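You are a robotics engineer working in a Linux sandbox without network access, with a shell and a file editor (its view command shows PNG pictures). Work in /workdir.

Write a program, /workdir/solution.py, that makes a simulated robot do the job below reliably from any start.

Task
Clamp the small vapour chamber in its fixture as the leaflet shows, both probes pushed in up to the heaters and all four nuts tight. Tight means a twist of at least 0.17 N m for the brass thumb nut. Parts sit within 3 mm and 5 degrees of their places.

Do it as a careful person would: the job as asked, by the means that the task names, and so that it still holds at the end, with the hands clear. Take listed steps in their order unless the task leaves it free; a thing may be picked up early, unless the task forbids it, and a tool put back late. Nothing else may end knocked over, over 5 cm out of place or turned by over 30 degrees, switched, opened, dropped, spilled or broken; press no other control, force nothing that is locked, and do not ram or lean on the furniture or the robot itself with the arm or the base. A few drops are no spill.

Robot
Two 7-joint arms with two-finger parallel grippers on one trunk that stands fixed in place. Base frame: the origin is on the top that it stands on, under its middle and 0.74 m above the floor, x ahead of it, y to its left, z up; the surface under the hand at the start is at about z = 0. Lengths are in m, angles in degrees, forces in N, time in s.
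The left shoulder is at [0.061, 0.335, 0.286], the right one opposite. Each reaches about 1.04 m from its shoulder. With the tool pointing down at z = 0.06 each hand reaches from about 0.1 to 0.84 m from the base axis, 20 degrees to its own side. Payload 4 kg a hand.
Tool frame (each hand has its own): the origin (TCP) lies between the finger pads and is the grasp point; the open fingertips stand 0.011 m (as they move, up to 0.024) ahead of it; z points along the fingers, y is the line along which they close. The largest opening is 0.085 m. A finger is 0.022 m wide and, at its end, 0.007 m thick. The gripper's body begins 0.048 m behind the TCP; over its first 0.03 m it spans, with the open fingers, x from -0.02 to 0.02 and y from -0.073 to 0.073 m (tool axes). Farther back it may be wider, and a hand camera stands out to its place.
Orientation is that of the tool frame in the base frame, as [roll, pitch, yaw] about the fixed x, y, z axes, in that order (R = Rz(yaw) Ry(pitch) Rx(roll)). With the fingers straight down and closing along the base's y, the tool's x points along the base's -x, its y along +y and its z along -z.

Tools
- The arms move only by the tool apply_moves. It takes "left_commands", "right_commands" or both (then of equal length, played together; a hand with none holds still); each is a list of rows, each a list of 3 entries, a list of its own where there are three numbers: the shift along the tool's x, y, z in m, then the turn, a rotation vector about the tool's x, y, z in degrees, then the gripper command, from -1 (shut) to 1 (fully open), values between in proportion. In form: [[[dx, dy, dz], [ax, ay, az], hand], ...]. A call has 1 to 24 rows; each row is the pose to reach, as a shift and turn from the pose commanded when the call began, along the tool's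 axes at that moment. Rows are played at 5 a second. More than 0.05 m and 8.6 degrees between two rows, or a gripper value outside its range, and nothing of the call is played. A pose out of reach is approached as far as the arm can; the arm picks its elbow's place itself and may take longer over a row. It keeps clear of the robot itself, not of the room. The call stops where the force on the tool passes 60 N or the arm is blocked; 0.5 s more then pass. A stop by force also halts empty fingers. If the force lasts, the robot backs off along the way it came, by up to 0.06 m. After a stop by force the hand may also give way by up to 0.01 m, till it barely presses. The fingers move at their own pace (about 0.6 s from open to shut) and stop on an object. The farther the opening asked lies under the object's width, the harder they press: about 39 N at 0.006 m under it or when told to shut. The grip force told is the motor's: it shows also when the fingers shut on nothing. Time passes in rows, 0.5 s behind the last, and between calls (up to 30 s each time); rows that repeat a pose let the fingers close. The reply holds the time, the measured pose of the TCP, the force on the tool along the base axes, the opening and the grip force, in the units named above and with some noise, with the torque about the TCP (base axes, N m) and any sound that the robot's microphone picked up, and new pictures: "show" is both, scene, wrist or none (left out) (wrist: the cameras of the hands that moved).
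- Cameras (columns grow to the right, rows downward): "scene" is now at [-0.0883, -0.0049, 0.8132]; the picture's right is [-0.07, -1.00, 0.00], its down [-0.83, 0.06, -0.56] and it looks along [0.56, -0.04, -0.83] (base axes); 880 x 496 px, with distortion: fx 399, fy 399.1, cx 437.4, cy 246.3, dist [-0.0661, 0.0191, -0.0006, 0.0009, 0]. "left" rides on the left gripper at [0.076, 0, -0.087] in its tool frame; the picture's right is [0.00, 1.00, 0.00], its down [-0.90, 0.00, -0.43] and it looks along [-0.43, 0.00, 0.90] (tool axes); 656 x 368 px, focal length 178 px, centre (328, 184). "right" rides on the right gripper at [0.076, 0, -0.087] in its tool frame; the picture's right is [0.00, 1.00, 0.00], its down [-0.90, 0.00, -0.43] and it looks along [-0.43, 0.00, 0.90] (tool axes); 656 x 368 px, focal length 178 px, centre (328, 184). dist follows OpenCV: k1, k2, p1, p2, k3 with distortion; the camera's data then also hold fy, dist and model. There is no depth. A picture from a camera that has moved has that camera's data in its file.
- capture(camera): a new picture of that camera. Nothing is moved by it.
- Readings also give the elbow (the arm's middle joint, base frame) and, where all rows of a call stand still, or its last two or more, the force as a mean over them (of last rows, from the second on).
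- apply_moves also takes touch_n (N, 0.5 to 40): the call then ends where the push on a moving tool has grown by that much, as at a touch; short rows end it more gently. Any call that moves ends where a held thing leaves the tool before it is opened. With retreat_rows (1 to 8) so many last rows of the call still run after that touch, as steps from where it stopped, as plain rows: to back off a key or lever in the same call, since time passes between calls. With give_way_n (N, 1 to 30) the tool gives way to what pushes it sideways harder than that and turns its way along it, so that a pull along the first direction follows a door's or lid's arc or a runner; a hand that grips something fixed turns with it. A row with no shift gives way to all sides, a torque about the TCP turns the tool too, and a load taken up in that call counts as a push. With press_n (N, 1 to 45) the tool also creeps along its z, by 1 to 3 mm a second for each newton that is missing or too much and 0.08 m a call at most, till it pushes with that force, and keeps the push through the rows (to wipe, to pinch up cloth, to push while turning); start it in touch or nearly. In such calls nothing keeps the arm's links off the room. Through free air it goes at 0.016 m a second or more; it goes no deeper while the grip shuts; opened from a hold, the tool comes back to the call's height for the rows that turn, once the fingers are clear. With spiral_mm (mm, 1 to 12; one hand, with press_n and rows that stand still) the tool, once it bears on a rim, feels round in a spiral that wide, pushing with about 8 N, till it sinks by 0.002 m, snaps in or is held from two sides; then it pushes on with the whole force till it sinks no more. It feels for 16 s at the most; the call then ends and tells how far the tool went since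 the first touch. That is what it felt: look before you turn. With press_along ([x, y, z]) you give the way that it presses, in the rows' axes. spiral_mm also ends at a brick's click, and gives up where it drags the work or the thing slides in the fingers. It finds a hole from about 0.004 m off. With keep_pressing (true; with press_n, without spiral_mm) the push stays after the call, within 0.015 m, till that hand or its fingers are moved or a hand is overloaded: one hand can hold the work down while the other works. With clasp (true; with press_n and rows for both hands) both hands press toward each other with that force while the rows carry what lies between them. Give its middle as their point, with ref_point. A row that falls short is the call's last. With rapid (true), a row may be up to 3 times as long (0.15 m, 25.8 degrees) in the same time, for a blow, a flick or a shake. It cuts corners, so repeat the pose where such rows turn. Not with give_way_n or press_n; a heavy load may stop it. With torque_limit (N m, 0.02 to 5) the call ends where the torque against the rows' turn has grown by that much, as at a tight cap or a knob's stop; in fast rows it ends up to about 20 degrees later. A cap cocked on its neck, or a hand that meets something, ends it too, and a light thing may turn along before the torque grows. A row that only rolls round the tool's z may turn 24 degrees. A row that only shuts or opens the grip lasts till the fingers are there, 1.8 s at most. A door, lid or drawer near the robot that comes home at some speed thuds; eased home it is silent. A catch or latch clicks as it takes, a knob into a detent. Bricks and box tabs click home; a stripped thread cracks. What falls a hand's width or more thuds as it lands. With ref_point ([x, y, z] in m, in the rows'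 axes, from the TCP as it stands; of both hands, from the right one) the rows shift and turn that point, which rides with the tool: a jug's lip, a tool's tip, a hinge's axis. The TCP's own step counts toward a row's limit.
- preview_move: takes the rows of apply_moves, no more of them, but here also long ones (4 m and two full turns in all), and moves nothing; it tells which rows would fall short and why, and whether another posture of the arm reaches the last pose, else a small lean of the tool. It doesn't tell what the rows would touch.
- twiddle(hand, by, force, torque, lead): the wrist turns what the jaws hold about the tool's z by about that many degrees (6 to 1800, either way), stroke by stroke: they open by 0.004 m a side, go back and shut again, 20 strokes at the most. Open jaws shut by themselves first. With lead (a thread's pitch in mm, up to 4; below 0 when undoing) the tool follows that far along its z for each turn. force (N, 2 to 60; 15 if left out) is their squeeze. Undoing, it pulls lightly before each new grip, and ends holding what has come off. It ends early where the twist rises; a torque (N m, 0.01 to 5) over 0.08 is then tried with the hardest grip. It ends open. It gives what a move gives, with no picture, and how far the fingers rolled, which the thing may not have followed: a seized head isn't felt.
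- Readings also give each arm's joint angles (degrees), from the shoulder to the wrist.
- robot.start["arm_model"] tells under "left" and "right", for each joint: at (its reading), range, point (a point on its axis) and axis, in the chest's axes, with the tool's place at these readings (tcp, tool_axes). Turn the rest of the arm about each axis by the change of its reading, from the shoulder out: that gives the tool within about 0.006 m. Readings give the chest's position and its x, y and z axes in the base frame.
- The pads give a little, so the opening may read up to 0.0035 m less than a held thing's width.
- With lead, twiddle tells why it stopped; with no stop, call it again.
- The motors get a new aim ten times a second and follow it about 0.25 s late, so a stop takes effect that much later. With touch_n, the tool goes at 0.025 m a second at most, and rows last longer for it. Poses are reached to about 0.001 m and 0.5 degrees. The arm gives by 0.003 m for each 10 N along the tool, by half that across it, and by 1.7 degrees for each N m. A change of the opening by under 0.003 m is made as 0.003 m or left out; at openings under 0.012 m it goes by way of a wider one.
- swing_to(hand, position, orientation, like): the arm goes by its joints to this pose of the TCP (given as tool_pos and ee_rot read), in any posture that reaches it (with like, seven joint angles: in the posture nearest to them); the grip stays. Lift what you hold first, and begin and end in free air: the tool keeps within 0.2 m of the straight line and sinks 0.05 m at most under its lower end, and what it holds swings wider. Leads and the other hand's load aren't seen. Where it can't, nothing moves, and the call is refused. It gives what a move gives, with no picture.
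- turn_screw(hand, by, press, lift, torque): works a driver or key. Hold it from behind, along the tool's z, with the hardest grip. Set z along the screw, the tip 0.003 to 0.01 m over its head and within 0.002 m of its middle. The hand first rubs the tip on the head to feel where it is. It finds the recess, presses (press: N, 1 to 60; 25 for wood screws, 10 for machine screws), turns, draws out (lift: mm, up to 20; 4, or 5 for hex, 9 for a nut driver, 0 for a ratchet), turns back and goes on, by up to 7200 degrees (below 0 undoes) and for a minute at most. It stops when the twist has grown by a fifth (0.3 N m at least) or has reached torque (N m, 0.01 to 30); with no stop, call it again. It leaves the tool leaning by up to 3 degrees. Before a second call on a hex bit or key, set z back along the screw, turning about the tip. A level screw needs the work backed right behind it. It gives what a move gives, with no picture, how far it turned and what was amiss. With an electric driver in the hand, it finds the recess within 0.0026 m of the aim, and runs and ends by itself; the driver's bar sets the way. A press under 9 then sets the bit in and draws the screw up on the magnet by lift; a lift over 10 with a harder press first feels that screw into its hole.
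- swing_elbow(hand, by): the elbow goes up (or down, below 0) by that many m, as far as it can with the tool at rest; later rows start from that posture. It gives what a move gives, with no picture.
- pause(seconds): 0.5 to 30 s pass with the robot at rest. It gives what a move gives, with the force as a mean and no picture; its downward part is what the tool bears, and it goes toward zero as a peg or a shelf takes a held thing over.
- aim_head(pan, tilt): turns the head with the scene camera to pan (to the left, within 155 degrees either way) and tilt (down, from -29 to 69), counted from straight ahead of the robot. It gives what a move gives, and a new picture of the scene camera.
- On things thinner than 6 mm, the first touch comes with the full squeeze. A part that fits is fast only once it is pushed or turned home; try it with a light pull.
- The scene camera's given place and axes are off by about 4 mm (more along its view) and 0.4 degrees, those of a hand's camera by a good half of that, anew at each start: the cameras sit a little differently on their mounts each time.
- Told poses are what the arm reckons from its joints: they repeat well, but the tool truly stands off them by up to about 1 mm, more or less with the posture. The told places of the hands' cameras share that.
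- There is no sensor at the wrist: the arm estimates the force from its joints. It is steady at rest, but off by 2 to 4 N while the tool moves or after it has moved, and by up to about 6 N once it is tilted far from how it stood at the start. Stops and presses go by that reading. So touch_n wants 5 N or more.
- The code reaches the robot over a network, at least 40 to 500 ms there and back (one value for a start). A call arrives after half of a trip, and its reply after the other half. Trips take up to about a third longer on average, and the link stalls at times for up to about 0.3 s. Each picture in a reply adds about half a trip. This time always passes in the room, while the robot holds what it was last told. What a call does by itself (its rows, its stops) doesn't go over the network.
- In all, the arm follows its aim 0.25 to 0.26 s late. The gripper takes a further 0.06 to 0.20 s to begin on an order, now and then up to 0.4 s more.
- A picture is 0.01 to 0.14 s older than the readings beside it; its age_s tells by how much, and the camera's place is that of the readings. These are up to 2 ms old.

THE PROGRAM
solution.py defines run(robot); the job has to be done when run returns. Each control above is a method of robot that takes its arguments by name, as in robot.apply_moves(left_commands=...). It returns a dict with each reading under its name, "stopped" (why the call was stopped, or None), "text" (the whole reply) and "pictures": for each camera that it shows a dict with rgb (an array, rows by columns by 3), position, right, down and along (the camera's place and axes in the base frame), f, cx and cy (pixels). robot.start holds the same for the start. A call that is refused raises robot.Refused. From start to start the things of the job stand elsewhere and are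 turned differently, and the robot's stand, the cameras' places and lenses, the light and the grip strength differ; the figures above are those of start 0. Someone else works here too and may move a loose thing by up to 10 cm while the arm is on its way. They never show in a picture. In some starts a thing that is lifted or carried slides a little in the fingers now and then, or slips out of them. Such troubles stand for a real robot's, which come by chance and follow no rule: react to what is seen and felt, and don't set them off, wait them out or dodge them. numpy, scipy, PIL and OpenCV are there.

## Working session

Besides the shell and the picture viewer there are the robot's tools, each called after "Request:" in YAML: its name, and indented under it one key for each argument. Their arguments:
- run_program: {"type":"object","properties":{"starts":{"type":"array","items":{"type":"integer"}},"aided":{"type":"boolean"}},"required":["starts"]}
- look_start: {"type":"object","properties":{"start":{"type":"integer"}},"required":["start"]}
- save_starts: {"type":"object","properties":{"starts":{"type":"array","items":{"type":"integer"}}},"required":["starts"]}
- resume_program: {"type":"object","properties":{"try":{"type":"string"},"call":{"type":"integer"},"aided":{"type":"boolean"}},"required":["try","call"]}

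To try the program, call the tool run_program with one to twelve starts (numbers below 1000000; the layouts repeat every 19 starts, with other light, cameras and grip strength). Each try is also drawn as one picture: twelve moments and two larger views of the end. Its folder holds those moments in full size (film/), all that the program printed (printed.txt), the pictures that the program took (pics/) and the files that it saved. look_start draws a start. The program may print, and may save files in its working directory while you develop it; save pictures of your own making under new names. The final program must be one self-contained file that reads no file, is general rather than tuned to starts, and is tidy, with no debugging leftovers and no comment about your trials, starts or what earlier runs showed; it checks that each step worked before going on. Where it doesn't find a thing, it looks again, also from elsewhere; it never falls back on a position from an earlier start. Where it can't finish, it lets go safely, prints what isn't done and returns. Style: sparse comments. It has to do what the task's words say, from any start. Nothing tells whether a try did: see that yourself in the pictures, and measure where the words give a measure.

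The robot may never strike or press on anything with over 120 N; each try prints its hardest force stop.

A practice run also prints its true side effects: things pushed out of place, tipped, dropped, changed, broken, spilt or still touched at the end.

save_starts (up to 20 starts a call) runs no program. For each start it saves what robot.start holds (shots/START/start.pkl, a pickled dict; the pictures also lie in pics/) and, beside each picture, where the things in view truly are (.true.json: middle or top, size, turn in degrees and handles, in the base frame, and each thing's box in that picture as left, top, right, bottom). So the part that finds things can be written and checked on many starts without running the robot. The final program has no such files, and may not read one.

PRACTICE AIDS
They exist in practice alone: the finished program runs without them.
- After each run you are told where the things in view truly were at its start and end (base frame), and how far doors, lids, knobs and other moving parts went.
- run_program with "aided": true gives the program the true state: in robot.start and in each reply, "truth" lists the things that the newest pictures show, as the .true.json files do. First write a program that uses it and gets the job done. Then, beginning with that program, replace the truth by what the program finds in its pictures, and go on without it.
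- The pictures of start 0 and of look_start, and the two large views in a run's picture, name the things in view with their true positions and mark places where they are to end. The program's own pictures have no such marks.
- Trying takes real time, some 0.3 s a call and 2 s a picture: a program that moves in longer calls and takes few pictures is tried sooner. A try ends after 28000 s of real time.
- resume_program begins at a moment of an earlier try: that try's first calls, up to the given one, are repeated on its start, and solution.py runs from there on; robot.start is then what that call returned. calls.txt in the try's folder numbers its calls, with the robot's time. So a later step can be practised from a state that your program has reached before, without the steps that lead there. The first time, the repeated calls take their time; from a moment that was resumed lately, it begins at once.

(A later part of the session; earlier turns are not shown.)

View /workdir/runs/024_start110/film.png

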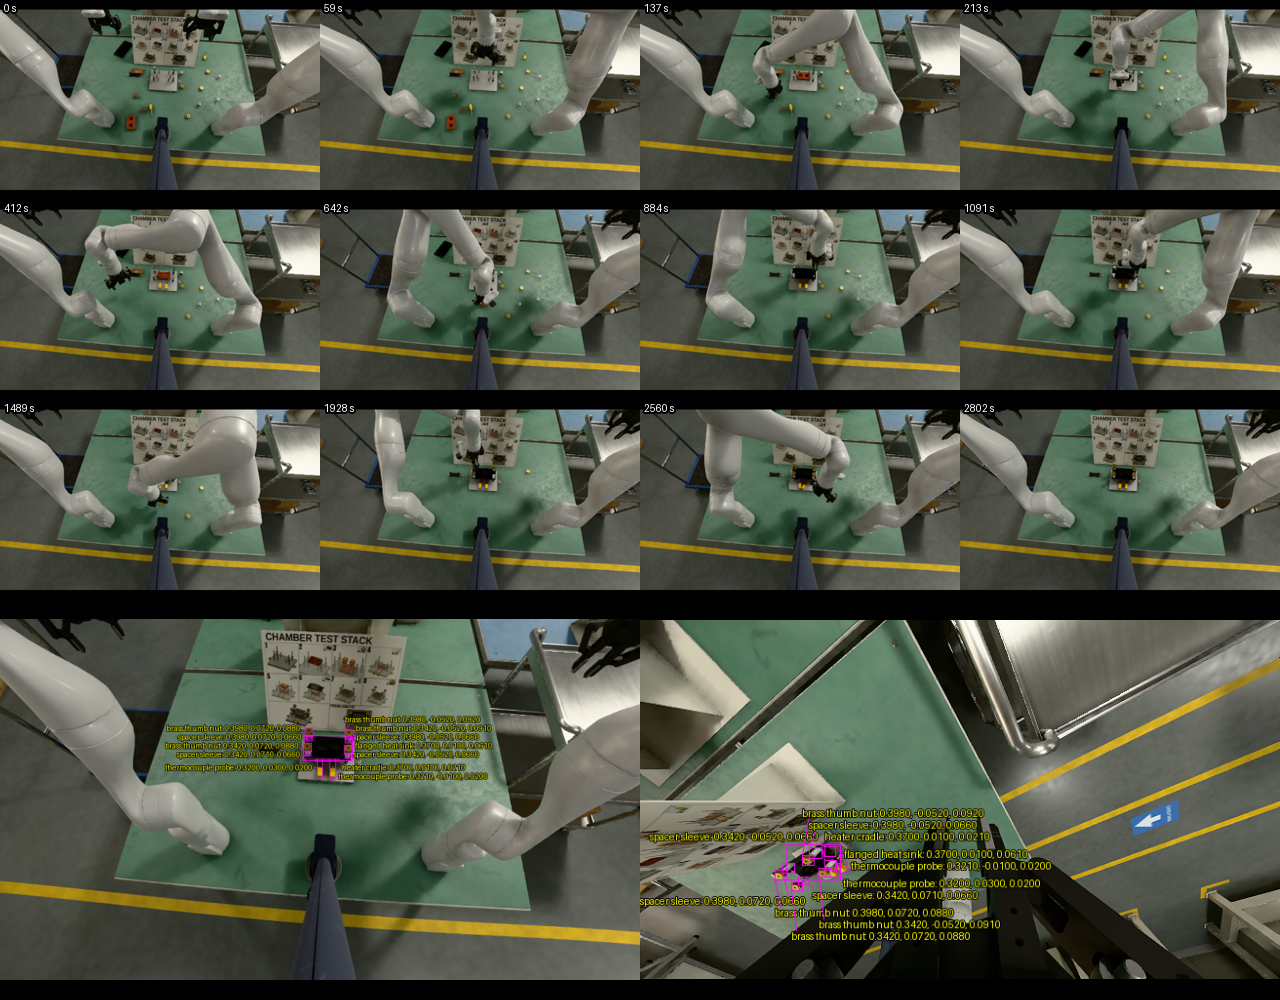

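```bash
cd /workdir; ls; ls runs | tail -30; wc -l src/*.py
```

```text
build.sh
core.py
dv.py
ex1.py
ex2.py
ex3.py
lib0.py
mk.sh
pics
runs
shots
solution.py
src
start0
tmp
tr.sh
vw.py
019_start3
019_start4
019_start8
019_start9
020_start8
021_start11
021_start13
021_start2
021_start6
021_start7
021_start8
022_start2
023_start11
023_start13
023_start2
023_start6
023_start7
023_start8
024_start100
024_start101
024_start102
024_start103
024_start104
024_start105
024_start106
024_start107
024_start108
024_start109
024_start110
024_start111
   280 src/a_geometry.py
   461 src/b_vision.py
   178 src/b_wstudy.py
   214 src/c_motion.py
   195 src/d_plan.py
   173 src/e_bench.py
   568 src/f_job.py
  2069 total
```

```bash
cd /workdir; cat src/f_job.py
```

```text
# ---------------------------------------------------------------- the job

TWISTS = (0.3, 0.3, 0.26, 0.23, 0.2, 0.18)
PATIENCE = 36
DETOUR, HOPELESS = 10, 48
STUDY_SIGHTS = ((-0.25, 0), (0.1, 0.65), (-0.3, -0.7))


class Plan:
    """An arm takes a part from pick to place: the seat of the step, or without a step a spot on the mat."""

    def __init__(self, cost, arm, part, grasp, pick, place, step=None):
        self.cost, self.arm, self.part, self.grasp = cost, arm, part, grasp
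        self.pick, self.place, self.step = pick, place, step
        self.held = inv(grasp.offset)
        self.entered, self.route, self.short = False, [], 0.0


class Job:
    def __init__(self, robot):
        self.robot = robot
        self.arms = [Arm(robot, side) for side in ("left", "right")]
        self.active, self.bench = None, None
        self.fixtures = {}
        self.disturbed = False

    # ------------------------------------------------------------ getting about

    def room(self, arm, without=None):
        other = self.arms[arm is self.arms[0]]
        pose = other.home if other is self.active else other.aim
        boxes = np.r_[pose @ hand(WIDEST), other.limbs(pose), other.column]
        return np.r_[boxes, self.bench.room(without)] if self.bench else boxes

    def route(self, arm, start, goal, opening, load, without=None):
        """A way that is free and that the robot's own preview passes."""
        found = routes(arm, start, goal, opening, load, self.room(arm, without))
        return next((poses for poses in itertools.islice(found, 5) if arm.reaches(poses)), None)

    def go(self, arm, goal, route=None):
        """Takes an arm through free air to a pose. The other arm goes home first."""
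        if self.active not in (arm, None):
            self.park()
        self.active = arm
        if arm in self.fixtures:
            self.bench.fixture = self.fixtures[arm]
        route = route or self.route(arm, arm.aim, goal, round(arm.holding or arm.opening), arm.load)
        if route is None and not arm.holding and self.straighten(arm):
            route = self.route(arm, arm.aim, goal, round(arm.opening), NO_BOXES)
        arrived = route is not None and arm.play(route)
        arm.check_load()
        if not arrived:
            arm.shunned.append(goal)
            raise Trouble(f"the {arm.side} arm " + ("was stopped on its way" if route else "finds no way"))
        if norm((arm.aim - arm.pose)[:3, 3]) > 1.5:
            arm.settle(goal, 1)

    def straighten(self, arm):
        """Rises above everything and swings home into a plain posture."""
        outward = arm.aim[:2, 3] - arm.shoulder[:2]
        above = tool(*(arm.shoulder[:2] + 460 * outward / norm(outward)), SAFE_HEIGHT, yaw_of(arm.aim))
        for high in (arm.home, above, at_height(arm.aim, SAFE_HEIGHT)):
            route = self.route(arm, arm.aim, high, round(arm.opening), NO_BOXES)
            if route and arm.play(route):
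                arm.swing(arm.home)
                return True
        return False

    def park(self):
        arm = self.active
        if arm:
            self.go(arm, arm.home)
            if arm.joints[1] < 0 or max(abs(arm.joints[2]), abs(arm.joints[4])) > 60:
                arm.swing(arm.home)
        self.active = None

    # ------------------------------------------------------------ looking

    def scene(self, pan=None, tilt=None):
        self.park()
        reply = self.robot.capture(camera="scene") if pan is None else self.robot.aim_head(pan=pan, tilt=tilt)
        return View(reply["pictures"]["scene"], np.concatenate([arm.pose @ hand(WIDEST) for arm in self.arms]))

    def look_at(self, arm, spot, height, sight=STUDY_SIGHTS[0], unlike=()):
        """A picture of a spot from so high above it, with the hand turned otherwise than in the given views."""
        poses = [pose for pose in vantages(arm, spot, height, sight, self.room(arm))
                 if all(abs(wrap(yaw_of(pose) - yaw_of(view.tool))) > 75 for view in unlike)]
        arm.opening = WIDEST
        for pose in poses[:9:3]:
            with contextlib.suppress(Trouble):
                self.go(arm, pose)
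                return arm.look()
        raise Trouble(f"the {arm.side} hand cannot look there")

    def views_of(self, spot, height, sights):
        """Pictures of a spot along these lines of sight, by whichever hand gets there."""
        for arm in sorted(self.arms, key=lambda a: abs(norm((a.shoulder - spot)[:2]) - 480) - 120 * (a is self.active)):
            views = []
            for sight in sights:
                with contextlib.suppress(Trouble):
                    views.append(self.look_at(arm, spot, height, sight))
            if len(views) >= min(2, len(sights)):
                return views
        return []

    def survey(self):
        for arm in self.arms:
            arm.move(at_height(arm.aim, SAFE_HEIGHT))
        for arm in self.arms:
            self.go(arm, arm.home)
        for aim in ((), (0, 60), (-35, 55), (35, 55), (0, 42)):
            scene = self.scene(*aim)
            poses, sure = find_fixture(scene)
            if sure > 0.45:
                break
        else:
            raise Trouble("the fixture is not to be seen")
        leaflets = [find_leaflet(scene, pose) for pose in poses]
        front = int(leaflets[1][1] > leaflets[0][1])
        self.bench = Bench(poses[front], leaflets[front][0], [(0, 0)] + [arm.shoulder[:2] for arm in self.arms])
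        self.bench.note(scene)
        for arm in self.arms:
            self.gauge(arm)

    def gauge(self, arm):
        """Measures the fixture with this arm's own camera, from three sides."""
        pose, views = self.bench.fixture, []
        for height in (300, 220, 220):
            views.append(self.look_at(arm, apply(pose, -23 * X), height, unlike=views))
            if len(views) == 1:
                guesses = [pose @ frame(yaw=a) for a in (-3, -1.5, 0, 1.5, 3)]
                pose = fit(PLATE, best_match(PLATE, guesses, lattice(30, 2), views[0]), views)
        pose = fit(PLATE, pose, views, (3, 3, 1, 0, 0, 2), reach=2)
        if min(support(PLATE, pose, view) for view in views) < 0.45:
            raise Trouble("the fixture cannot be measured")
        self.bench.fixture = self.fixtures[arm] = pose
        self.bench.leaflet = fit(LEAFLET, self.bench.leaflet, views, (10, 10, 0, 0, 0, 2), reach=6)
        for view in views:
            self.bench.note(view)

    def glance(self, spot, height=260):
        for view in self.views_of(spot * (1, 1, 0), height, STUDY_SIGHTS[:1]):
            self.bench.note(view)

    def locate(self, kind, spot):
        """Studies from several sides where a part lies near a spot, and how."""
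        bench, best, views = self.bench, Part(kind, frame(), 0.25), []
        for _ in range(2):
            fresh = self.views_of(np.r_[spot[:2], 40 * bench.on_fixture(spot, 40)], 170 + norm(SHAPES[kind].half), STUDY_SIGHTS)
            views += fresh
            part = bench.study(kind, spot, fresh) if fresh else None
            if part is None or part.score < 0.15:
                break
            best = part if part.score > best.score - 0.1 * best.studied else best
            if norm((part.spot - spot)[:2]) < 70:
                break
            spot = part.spot
        if best.studied:
            bench.add(best)
            if best.score > 0.45:
                bench.duds = [(other, where) for other, where in bench.duds if norm(where - best.spot) > 30]
            for step in bench.open_steps(kind):
                out = bench.standing_out(best, step)
                if out is not None and out < 1.3 and best.score > 0.4 and not step.thread:
                    bench.forget(best)
                    bench.done.append(step)
        for view in views:
            bench.note(view)

    def follow(self, clue):
        """Looks closely at what may be a part, and takes it for none if it still does not show as one."""
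        bench = self.bench
        for look, *where in ((self.glance, clue.spot, 200), (self.locate, clue.kind, clue.spot)):
            look(*where)
            merits = [p.merit for p in bench.candidates(clue.kind) if p.overlaps(clue)]
            if not merits or max(merits) > 0.15:
                return
        bench.duds += [(clue.kind, clue.spot)] * 2

    def search(self, kind, last=None):
        """The loose parts of a kind; looks further and further afield till one is known."""
        bench, wanted = self.bench, len(self.bench.open_steps(kind))
        looks = [(self.glance, last, 280)] if last is not None else []
        looks += [(lambda *aim: bench.note(self.scene(*aim)), *aim) for aim in ((0, 60), (-35, 62), (35, 62), (0, 45))]
        spots = [apply(bench.fixture, (x, y, 0)) for y in (330, -330, 0) for x in (-200, 100)]
        spots = [spot for spot in spots if bench.open_mat(spot)]
        looks += [(self.glance, spot) for spot in spots]
        looks += [(self.locate, kind, spot) for spot in [apply(bench.fixture, -23 * X)] + spots]
        for look, *where in looks + [(lambda: None,)]:
            for clue in bench.candidates(kind)[:4]:
                if clue in bench.loose and -0.35 < bench.trust(clue) <= bench.trust(bench.candidates(kind)[0]) < 0.15:
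                    self.follow(clue)
            parts = [p for p in bench.candidates(kind) if bench.trust(p) >= 0.15]
            if parts or len(bench.open_steps(kind)) < wanted:
                return parts[:len(bench.open_steps(kind))]
            look(*where)
        bench.duds = []
        raise Trouble(f"no {kind} is to be found")

    def audit(self):
        """Looks whether what a knock could unseat is still in its seat, and if not, where it has gone."""
        bench = self.bench
        views = self.views_of(apply(bench.fixture, (-23, 0, 40)), 200, STUDY_SIGHTS) if bench.exposed() else []
        for step in [step for step in bench.exposed() if bench.sits(step, views) is False]:
            print(f"The {step.name} is not seen in its seat.")
            bench.done.remove(step)
            self.locate(step.kind, bench.seat(step)[:3, 3])
        self.disturbed = False

    # ------------------------------------------------------------ planning

    def plan(self, part, step):
        """The best way to seat a part, or else to set it down where it can be taken anew."""
        plan = None
        for other in self.bench.open_steps(step.kind):
            if (out := self.bench.standing_out(part, other)) is not None:
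                plan = self.plan_on(part, other, out)
        if plan is None and part.kind == step.kind and part.upright and part.on_mat and gap(part.boxes, self.bench.room(part)) > -1:
            plan = self.plan_direct(part, step, fine_grasps(part.kind), part)
        if plan and plan.cost < DETOUR + 6:
            return plan
        relay = self.plan_relay(part)
        return relay if plan is None or relay and relay.cost + DETOUR / 2 < plan.cost else plan

    def plan_direct(self, part, step, grasps, without):
        plans = []
        for arm, grasp in itertools.product(self.arms, grasps):
            room = self.room(arm, without)
            picks = options(arm, part.kind, part.pose, grasp, grasp.opening, room)
            puts = options(arm, part.kind, self.bench.seat(step), grasp, grasp.release, room) if picks else []
            for (a, pick), (b, place) in itertools.product(picks, puts):
                spin = abs(arm.roll(pick @ grasp.offset) - arm.roll(place @ grasp.offset))
                plans.append(Plan(a + b + spin / 200 + (arm is not self.active), arm, part, grasp, pick, place, step))
        return min(plans, key=lambda p: p.cost, default=None)

    def plan_on(self, part, step, out):
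        """A way to take hold of a part that has entered its seat, to bring it home."""
        shift = out * self.bench.way(step)
        plans = [Plan(cost + (arm is not self.active), arm, part, grasp, pick, moved(pick, -shift), step)
                 for arm, grasp in itertools.product(self.arms, fine_grasps(part.kind))
                 for cost, pick in options(arm, part.kind, moved(self.bench.seat(step), shift), grasp, grasp.release, self.room(arm, part))]
        for plan in plans:
            plan.entered = True
        return min(plans, key=lambda p: p.cost, default=None)

    def places(self, part, stance):
        """Poses on the mat for a part in that stance, such that the work can go on from there."""
        for spot in itertools.islice(self.bench.free_spots(part), 0, None, 4):
            for yaw in range(0, SYMMETRY[part.kind] or 1 if stance[2, 2] > 0.99 else 360, 45):
                place = frame(*spot, yaw) @ frame(z=rest_height(part.kind, stance)) @ stance
                if self.bench.has_room(part, place) and self.handy(Part(part.kind, place), part):
                    yield place

    def handy(self, part, without):
        """Whether a part could be fitted from where it is, or be stood up from there, or will tip over by itself."""
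        if part.upright:
            return self.plan_direct(part, self.bench.open_steps(part.kind)[0], fine_grasps(part.kind)[:2], without)
        rooms = {arm: self.room(arm, without) for arm in self.arms}
        return not part.on_mat or any(strain(arm, pick @ grasp.offset, grasp.opening, room) < 25
                                      for _, grasp, pick in turnings(part, np.eye(4))[:24] for arm, room in rooms.items())

    def plan_relay(self, part):
        """A way to move a part to a better spot: upright if that can be done in one go, or else nearer to that."""
        kind, best, bound = part.kind, None, HOPELESS
        halfway = [frame(roll=90)] if kind in ("heater", "sleeve", "nut") else [frame(pitch=a) for a in (60, -60) if part.pose[2, 2] < 0]
        for stance in [np.eye(4)] + halfway:
            places = list(itertools.islice(self.places(part, stance), 16))
            rooms = {arm: self.room(arm, part) for arm in self.arms}
            for least, grasp, pick in turnings(part, stance):
                if bound < least + 8:
                    break
                for arm, room in rooms.items():
                    cost = grasp.cost + strain(arm, pick @ grasp.offset, grasp.opening, room) + (arm is not self.active)
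                    if cost < bound - 2:
                        put, place = self.best_place(arm, part, pick, grasp, places)
                        if cost + put < bound:
                            best, bound = Plan(cost + put, arm, part, grasp, pick, place), cost + put
            if best:
                return best
        return None

    def best_place(self, arm, part, pick, grasp, places):
        room, roll, found = self.room(arm, part), arm.roll(pick @ grasp.offset), []
        for n, place in enumerate(places):
            found += [(cost + n / 8 + abs(arm.roll(twin @ grasp.offset) - roll) / 100, twin)
                      for cost, twin in options(arm, part.kind, place, grasp, grasp.opening, room)]
            if len(found) > 6:
                break
        return min(found, key=lambda f: f[0], default=(np.inf, None))

    def hover(self, plan):
        """Where the tool pauses before the part goes into its place."""
        before = self.bench.way(plan.step) * (plan.step.depth + 10) if plan.step else LIFT * Z
        return moved(plan.place @ inv(plan.held), before)

    # ------------------------------------------------------------ handling

    def approach(self, step):
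        """Brings a hand over the next part to be moved, till a close look agrees with the plan."""
        bench, last = self.bench, None
        for _ in range(10):
            parts = bench.strays()[:1] or self.search(step.kind, last)
            if step in bench.done or not parts:
                return None
            parts.sort(key=lambda p: norm(p.spot - (bench.seat(step)[:3, 3] if last is None else last)) - 300 * bench.trust(p))
            sure = [part for part in parts if part.studied or part.upright and part.on_mat]
            plan = next(filter(None, (self.plan(part, step) for part in sure)), None)
            part = plan.part if plan else parts[0]
            last = part.spot
            if plan:
                arm, before = plan.arm, bench.fixture
                arm.opening = min(WIDEST, max(55, plan.grasp.width + 30))
                try:
                    self.go(arm, backed(plan.pick @ plan.grasp.offset, STAND_OFF))
                except Trouble as trouble:
                    print(f"Trying otherwise: {trouble}.")
                    continue
                if plan.step:
                    plan.place = bench.fixture @ inv(before) @ plan.place
                view = arm.look()
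                seen = [p for p in bench.note(view) if p.kind == part.kind and p.overlaps(part) and p.sure]
                if part.studied and bench.on_fixture(part.spot, 25) and not part.gone(view):
                    seen = [part]
                if seen and self.agrees(plan, seen[0], view):
                    return plan
                if seen or part.gone(view):
                    continue
            elif part.studied and part.score > 0.35:
                self.nudge(part)
            bench.duds += [(part.kind, part.spot)] * (part in sure)
            bench.forget(part)
            self.locate(part.kind, part.spot)
        self.start_afresh()
        raise Trouble(f"no {step.kind} can be taken")

    def start_afresh(self):
        """Forgets the false sightings and the poses that did not work."""
        self.bench.duds = []
        for arm in self.arms:
            arm.shunned = []

    def nudge(self, part):
        """Draws a part that cannot be taken where it lies a little way into the open."""
        ways = [(*stroke, arm) for arm in self.arms for stroke in strokes(arm, part, self.room(arm, part))]
        if not ways:
            return
        _, start, end, arm = min(ways, key=lambda way: way[0])
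        arm.opening, self.disturbed = 0, self.disturbed or self.bench.on_fixture(part.spot, 40)
        arm.shunned.append(end)
        self.go(arm, backed(start, STAND_OFF))
        arm.move(backed(start, 10), 8)
        arm.feel(backed(start, -5), 6)
        arm.play(between(arm.aim, moved(arm.aim, (end - start)[:3, 3]), 3), press_n=5, give_way_n=10)
        arm.move(backed(arm.aim, STAND_OFF), 12)

    def agrees(self, plan, part, view):
        """Whether the plan suits a part as it is seen now; if so, the plan is brought up to date."""
        arm, kind, grasp = plan.arm, part.kind, plan.grasp
        if part.on_mat:
            pose = at_height(part.pose, self.bench.fixture[2, 3] + rest_height(kind, part.pose))
            part.pose = fit(part.shape, pose, [view], steady(kind, pose), 1.5)
        self.bench.add(part)
        pose = part.pose
        if plan.entered:
            out = self.bench.standing_out(part, plan.step)
            pose = pose if out is None else moved(plan.place, out * self.bench.way(plan.step))
        pick = nearest_twin(kind, pose, plan.pick)
        if distance(pick, plan.pick) > 8 or norm(turn_between(pick, plan.pick)) > 12:
            return False
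        plan.part, plan.pick = part, pick
        goal = pick @ grasp.offset
        if strain(arm, goal, grasp.release if plan.entered else grasp.opening, self.room(arm, part)) == np.inf:
            arm.shunned.append(goal)
            return False
        if not plan.entered:
            plan.route = self.route(arm, moved(goal, LIFT * Z), self.hover(plan), grasp.width, plan.held @ part.shape.boxes, part)
        if plan.route is None or not arm.reaches([goal, plan.place @ grasp.offset][:1 + plan.entered]):
            arm.shunned += [goal, plan.place @ grasp.offset]
            return False
        return True

    def take(self, plan):
        arm, grasp, kind = plan.arm, plan.grasp, plan.part.kind
        goal = plan.pick @ grasp.offset
        self.bench.forget(plan.part)
        arm.opening = grasp.release if plan.entered else grasp.opening
        arm.move(backed(goal, STAND_OFF - 8), 8)
        arm.feel(goal, 12)
        if norm((arm.pose - goal)[:3, 3]) > 3:
            arm.shunned.append(goal)
            raise Trouble(f"the fingers met something above the {kind}")
        arm.settle(goal, 0.7)
        plan.held[[0, 2], 3] = (inv(arm.pose) @ plan.pick)[[0, 2], 3]
        arm.grip(grasp.width - 14 if grasp.width > 30 else 0)
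        if not -3.5 < arm.width - grasp.width < 2 and (plan.step or abs(arm.width - grasp.width) > 6):
            arm.shunned.append(goal)
            raise Trouble(f"the fingers closed to {arm.width:.0f} mm on the {kind}")
        arm.load, arm.holding = plan.held @ plan.part.shape.boxes, arm.width
        self.check_hold(plan)

    def carry(self, plan):
        """Lifts the held part gently, so as not to force one that is caught, and takes it over its place."""
        arm, start = plan.arm, plan.arm.aim
        rising = list(itertools.takewhile(lambda pose: distance(pose, start) < 0.1, plan.route[:-1]))
        free = arm.move(rising[-1] if rising else moved(start, LIFT * Z), 5, touch_n=20)
        arm.check_load()
        if not free:
            arm.drop_load()
            arm.shunned.append(start)
            raise Trouble(f"the {plan.part.kind} is caught")
        self.go(arm, self.hover(plan), plan.route[len(rising):-1] + [self.hover(plan)])

    def check_hold(self, plan):
        """Looks how the part sits between the fingers."""
        view, shape = plan.arm.look(), plan.part.shape
        plan.arm.check_load()
        seen = inv(view.tool) @ fit(shape, view.tool @ plan.held, [view], (3, 1, 0, 0, 0, 0), 2, view.tool[:3, :3])
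        plan.held[0, 3] += 0.4 * (seen - plan.held)[0, 3]

    def push(self, plan, aside=(0, 0, 0)):
        """Feels the held part home, and tells whether it has entered its seat."""
        arm, way = plan.arm, self.bench.way(plan.step)
        goal = moved(plan.place @ inv(plan.held), plan.step.thread * way + aside)
        if (arm.pose - goal)[:3, 3] @ way > -1:
            arm.feel(moved(goal, -3 * way), 8, 3.8)
        arm.check_load()
        plan.short = (arm.pose - goal)[:3, 3] @ way
        return plan.short < (1.5 if plan.step.thread else min(6, plan.step.depth / 2))

    def insert(self, plan):
        """Puts the held part into its seat; where it does not enter, a little to one side or the other."""
        arm, step = plan.arm, plan.step
        way = self.bench.way(step)
        if plan.entered and self.push(plan):
            return
        across = self.bench.fixture[:3, 1] if step.kind == "probe" else np.cross(plan.place[:3, :3] @ plan.held[1, :3], way)
        for a, b in ((0, 0), (1.2, 0), (-1.2, 0), (0, 1), (0, -1)):
            if a or b or plan.entered:
                arm.feel(moved(arm.aim, way * ((self.hover(plan) - arm.aim)[:3, 3] @ way)), 20)
            self.check_hold(plan)
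            aside = a * across + b * np.cross(way, across)
            arm.settle(moved(plan.place @ inv(plan.held), way * (step.depth + 1.5) + aside))
            if self.push(plan, aside):
                return
        arm.feel(moved(arm.aim, way * ((self.hover(plan) - arm.aim)[:3, 3] @ way)), 20)
        arm.shunned.append(plan.place @ plan.grasp.offset)
        raise Trouble(f"the {step.name} does not go in")

    def screw(self, plan):
        """Runs a nut down its stud till it is tight. Where the fingers slip before the full twist, a lesser one must show."""
        arm = plan.arm
        arm.drop_load()
        thread = (arm.pose @ plan.held - plan.place)[2, 3]
        turns = [(900, TWISTS[0])] * round(thread / 2) + [(360, twist) for twist in TWISTS]
        if not any(arm.twiddle(by, twist) for by, twist in turns):
            raise Trouble(f"the {plan.step.name} does not get tight")

    def set_down(self, plan):
        arm = plan.arm
        arm.feel(moved(plan.place @ inv(plan.held), -6 * Z), 7)
        arm.check_load()
        self.let_go(arm, max(plan.grasp.opening, arm.width + 10))
        if plan.part.studied:
            self.locate(plan.part.kind, plan.place[:3, 3])
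        else:
            self.bench.add(Part(plan.part.kind, plan.place, 0.6))

    def let_go(self, arm, opening):
        arm.drop_load()
        arm.grip(min(WIDEST, opening))
        arm.feel(backed(arm.aim, 12), 20)
        arm.move(backed(arm.aim, STAND_OFF - 12), 12)

    def put_aside(self, plan):
        """Sets the held part down on the mat, or failing that on what is under it."""
        arm, part = plan.arm, Part(plan.part.kind, plan.arm.pose @ plan.held, studied=True)
        stance = np.eye(4) if plan.step else frame(yaw=-yaw_of(plan.place)) @ moved(plan.place, -plan.place[:3, 3])
        places = list(itertools.islice(self.places(part, stance), 16))
        plan.part, plan.step = part, None
        for _ in range(3):
            plan.place = self.best_place(arm, part, part.pose, plan.grasp, places)[1]
            with contextlib.suppress(Trouble):
                if arm.holding and plan.place is not None:
                    self.go(arm, self.hover(plan))
                    return self.set_down(plan)
        if arm.holding:
            arm.feel(moved(arm.aim, -part.spot[2] * Z), 7)
        self.release(plan)

    def release(self, plan):
        """Gets the hand clear of a part that it has lost or missed, and finds the part again."""
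        arm = plan.arm
        spot = (arm.pose @ plan.held)[:3, 3]
        self.disturbed |= self.bench.on_fixture(spot, 40)
        self.let_go(arm, max(arm.opening, arm.width + 5))
        self.locate(plan.part.kind, spot)

    def do(self, step):
        """Moves one part: into its seat, or to where it can be taken better."""
        plan = self.approach(step)
        if plan is None:
            return
        arm, step = plan.arm, plan.step
        self.disturbed |= self.bench.on_fixture(plan.part.spot, 15) and not plan.entered
        try:
            self.take(plan)
            if not plan.entered:
                self.carry(plan)
            if not step:
                return self.set_down(plan)
            self.insert(plan)
            if step.thread:
                self.screw(plan)
        except Trouble as trouble:
            print(f"Trying again: {trouble}.")
            self.disturbed |= self.bench.on_fixture(arm.pose[:3, 3])
            return self.put_aside(plan) if arm.holding else self.release(plan)
        self.let_go(arm, max(plan.grasp.release, arm.opening))
        if (step.thread or abs(plan.short) < 1.5) and self.bench.sits(step, [arm.look()]):
            self.bench.done.append(step)
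        else:
            self.locate(step.kind, plan.place[:3, 3])

    def build(self):
        """Works through the open steps in their order, as long as there is headway."""
        bench, tries = self.bench, collections.Counter()
        while steps := bench.open_steps():
            tries[steps[0]] += 1
            if tries[steps[0]] > PATIENCE:
                raise Trouble(f"the {steps[0].name} does not get into its seat")
            try:
                if self.disturbed and not bench.strays():
                    self.audit()
                else:
                    self.do(steps[0])
            except Trouble as trouble:
                print(f"Trying again: {trouble}.")
                tries[steps[0]] += PATIENCE // 4
            if steps[0] in bench.done:
                self.start_afresh()

    def retighten(self):
        """Goes round the nuts twice more, since each one that is drawn down may ease the others."""
        for step in [step for step in STEPS if step.thread] * 2:
            self.bench.done.remove(step)
            self.bench.add(Part(step.kind, self.bench.seat(step), 0.5, studied=True))
            self.build()

    def work(self):
        self.survey()
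        self.build()
        self.retighten()
        self.audit()
        self.build()


def run(robot):
    job = Job(robot)
    try:
        job.work()
        print("The stack is built and clamped.")
    except Trouble as trouble:
        steps = job.bench.open_steps() if job.bench else STEPS
        print(f"Not finished, since {trouble}. Not done: {', '.join(step.name for step in steps)}.")
    with contextlib.suppress(Trouble):
        job.park()
```

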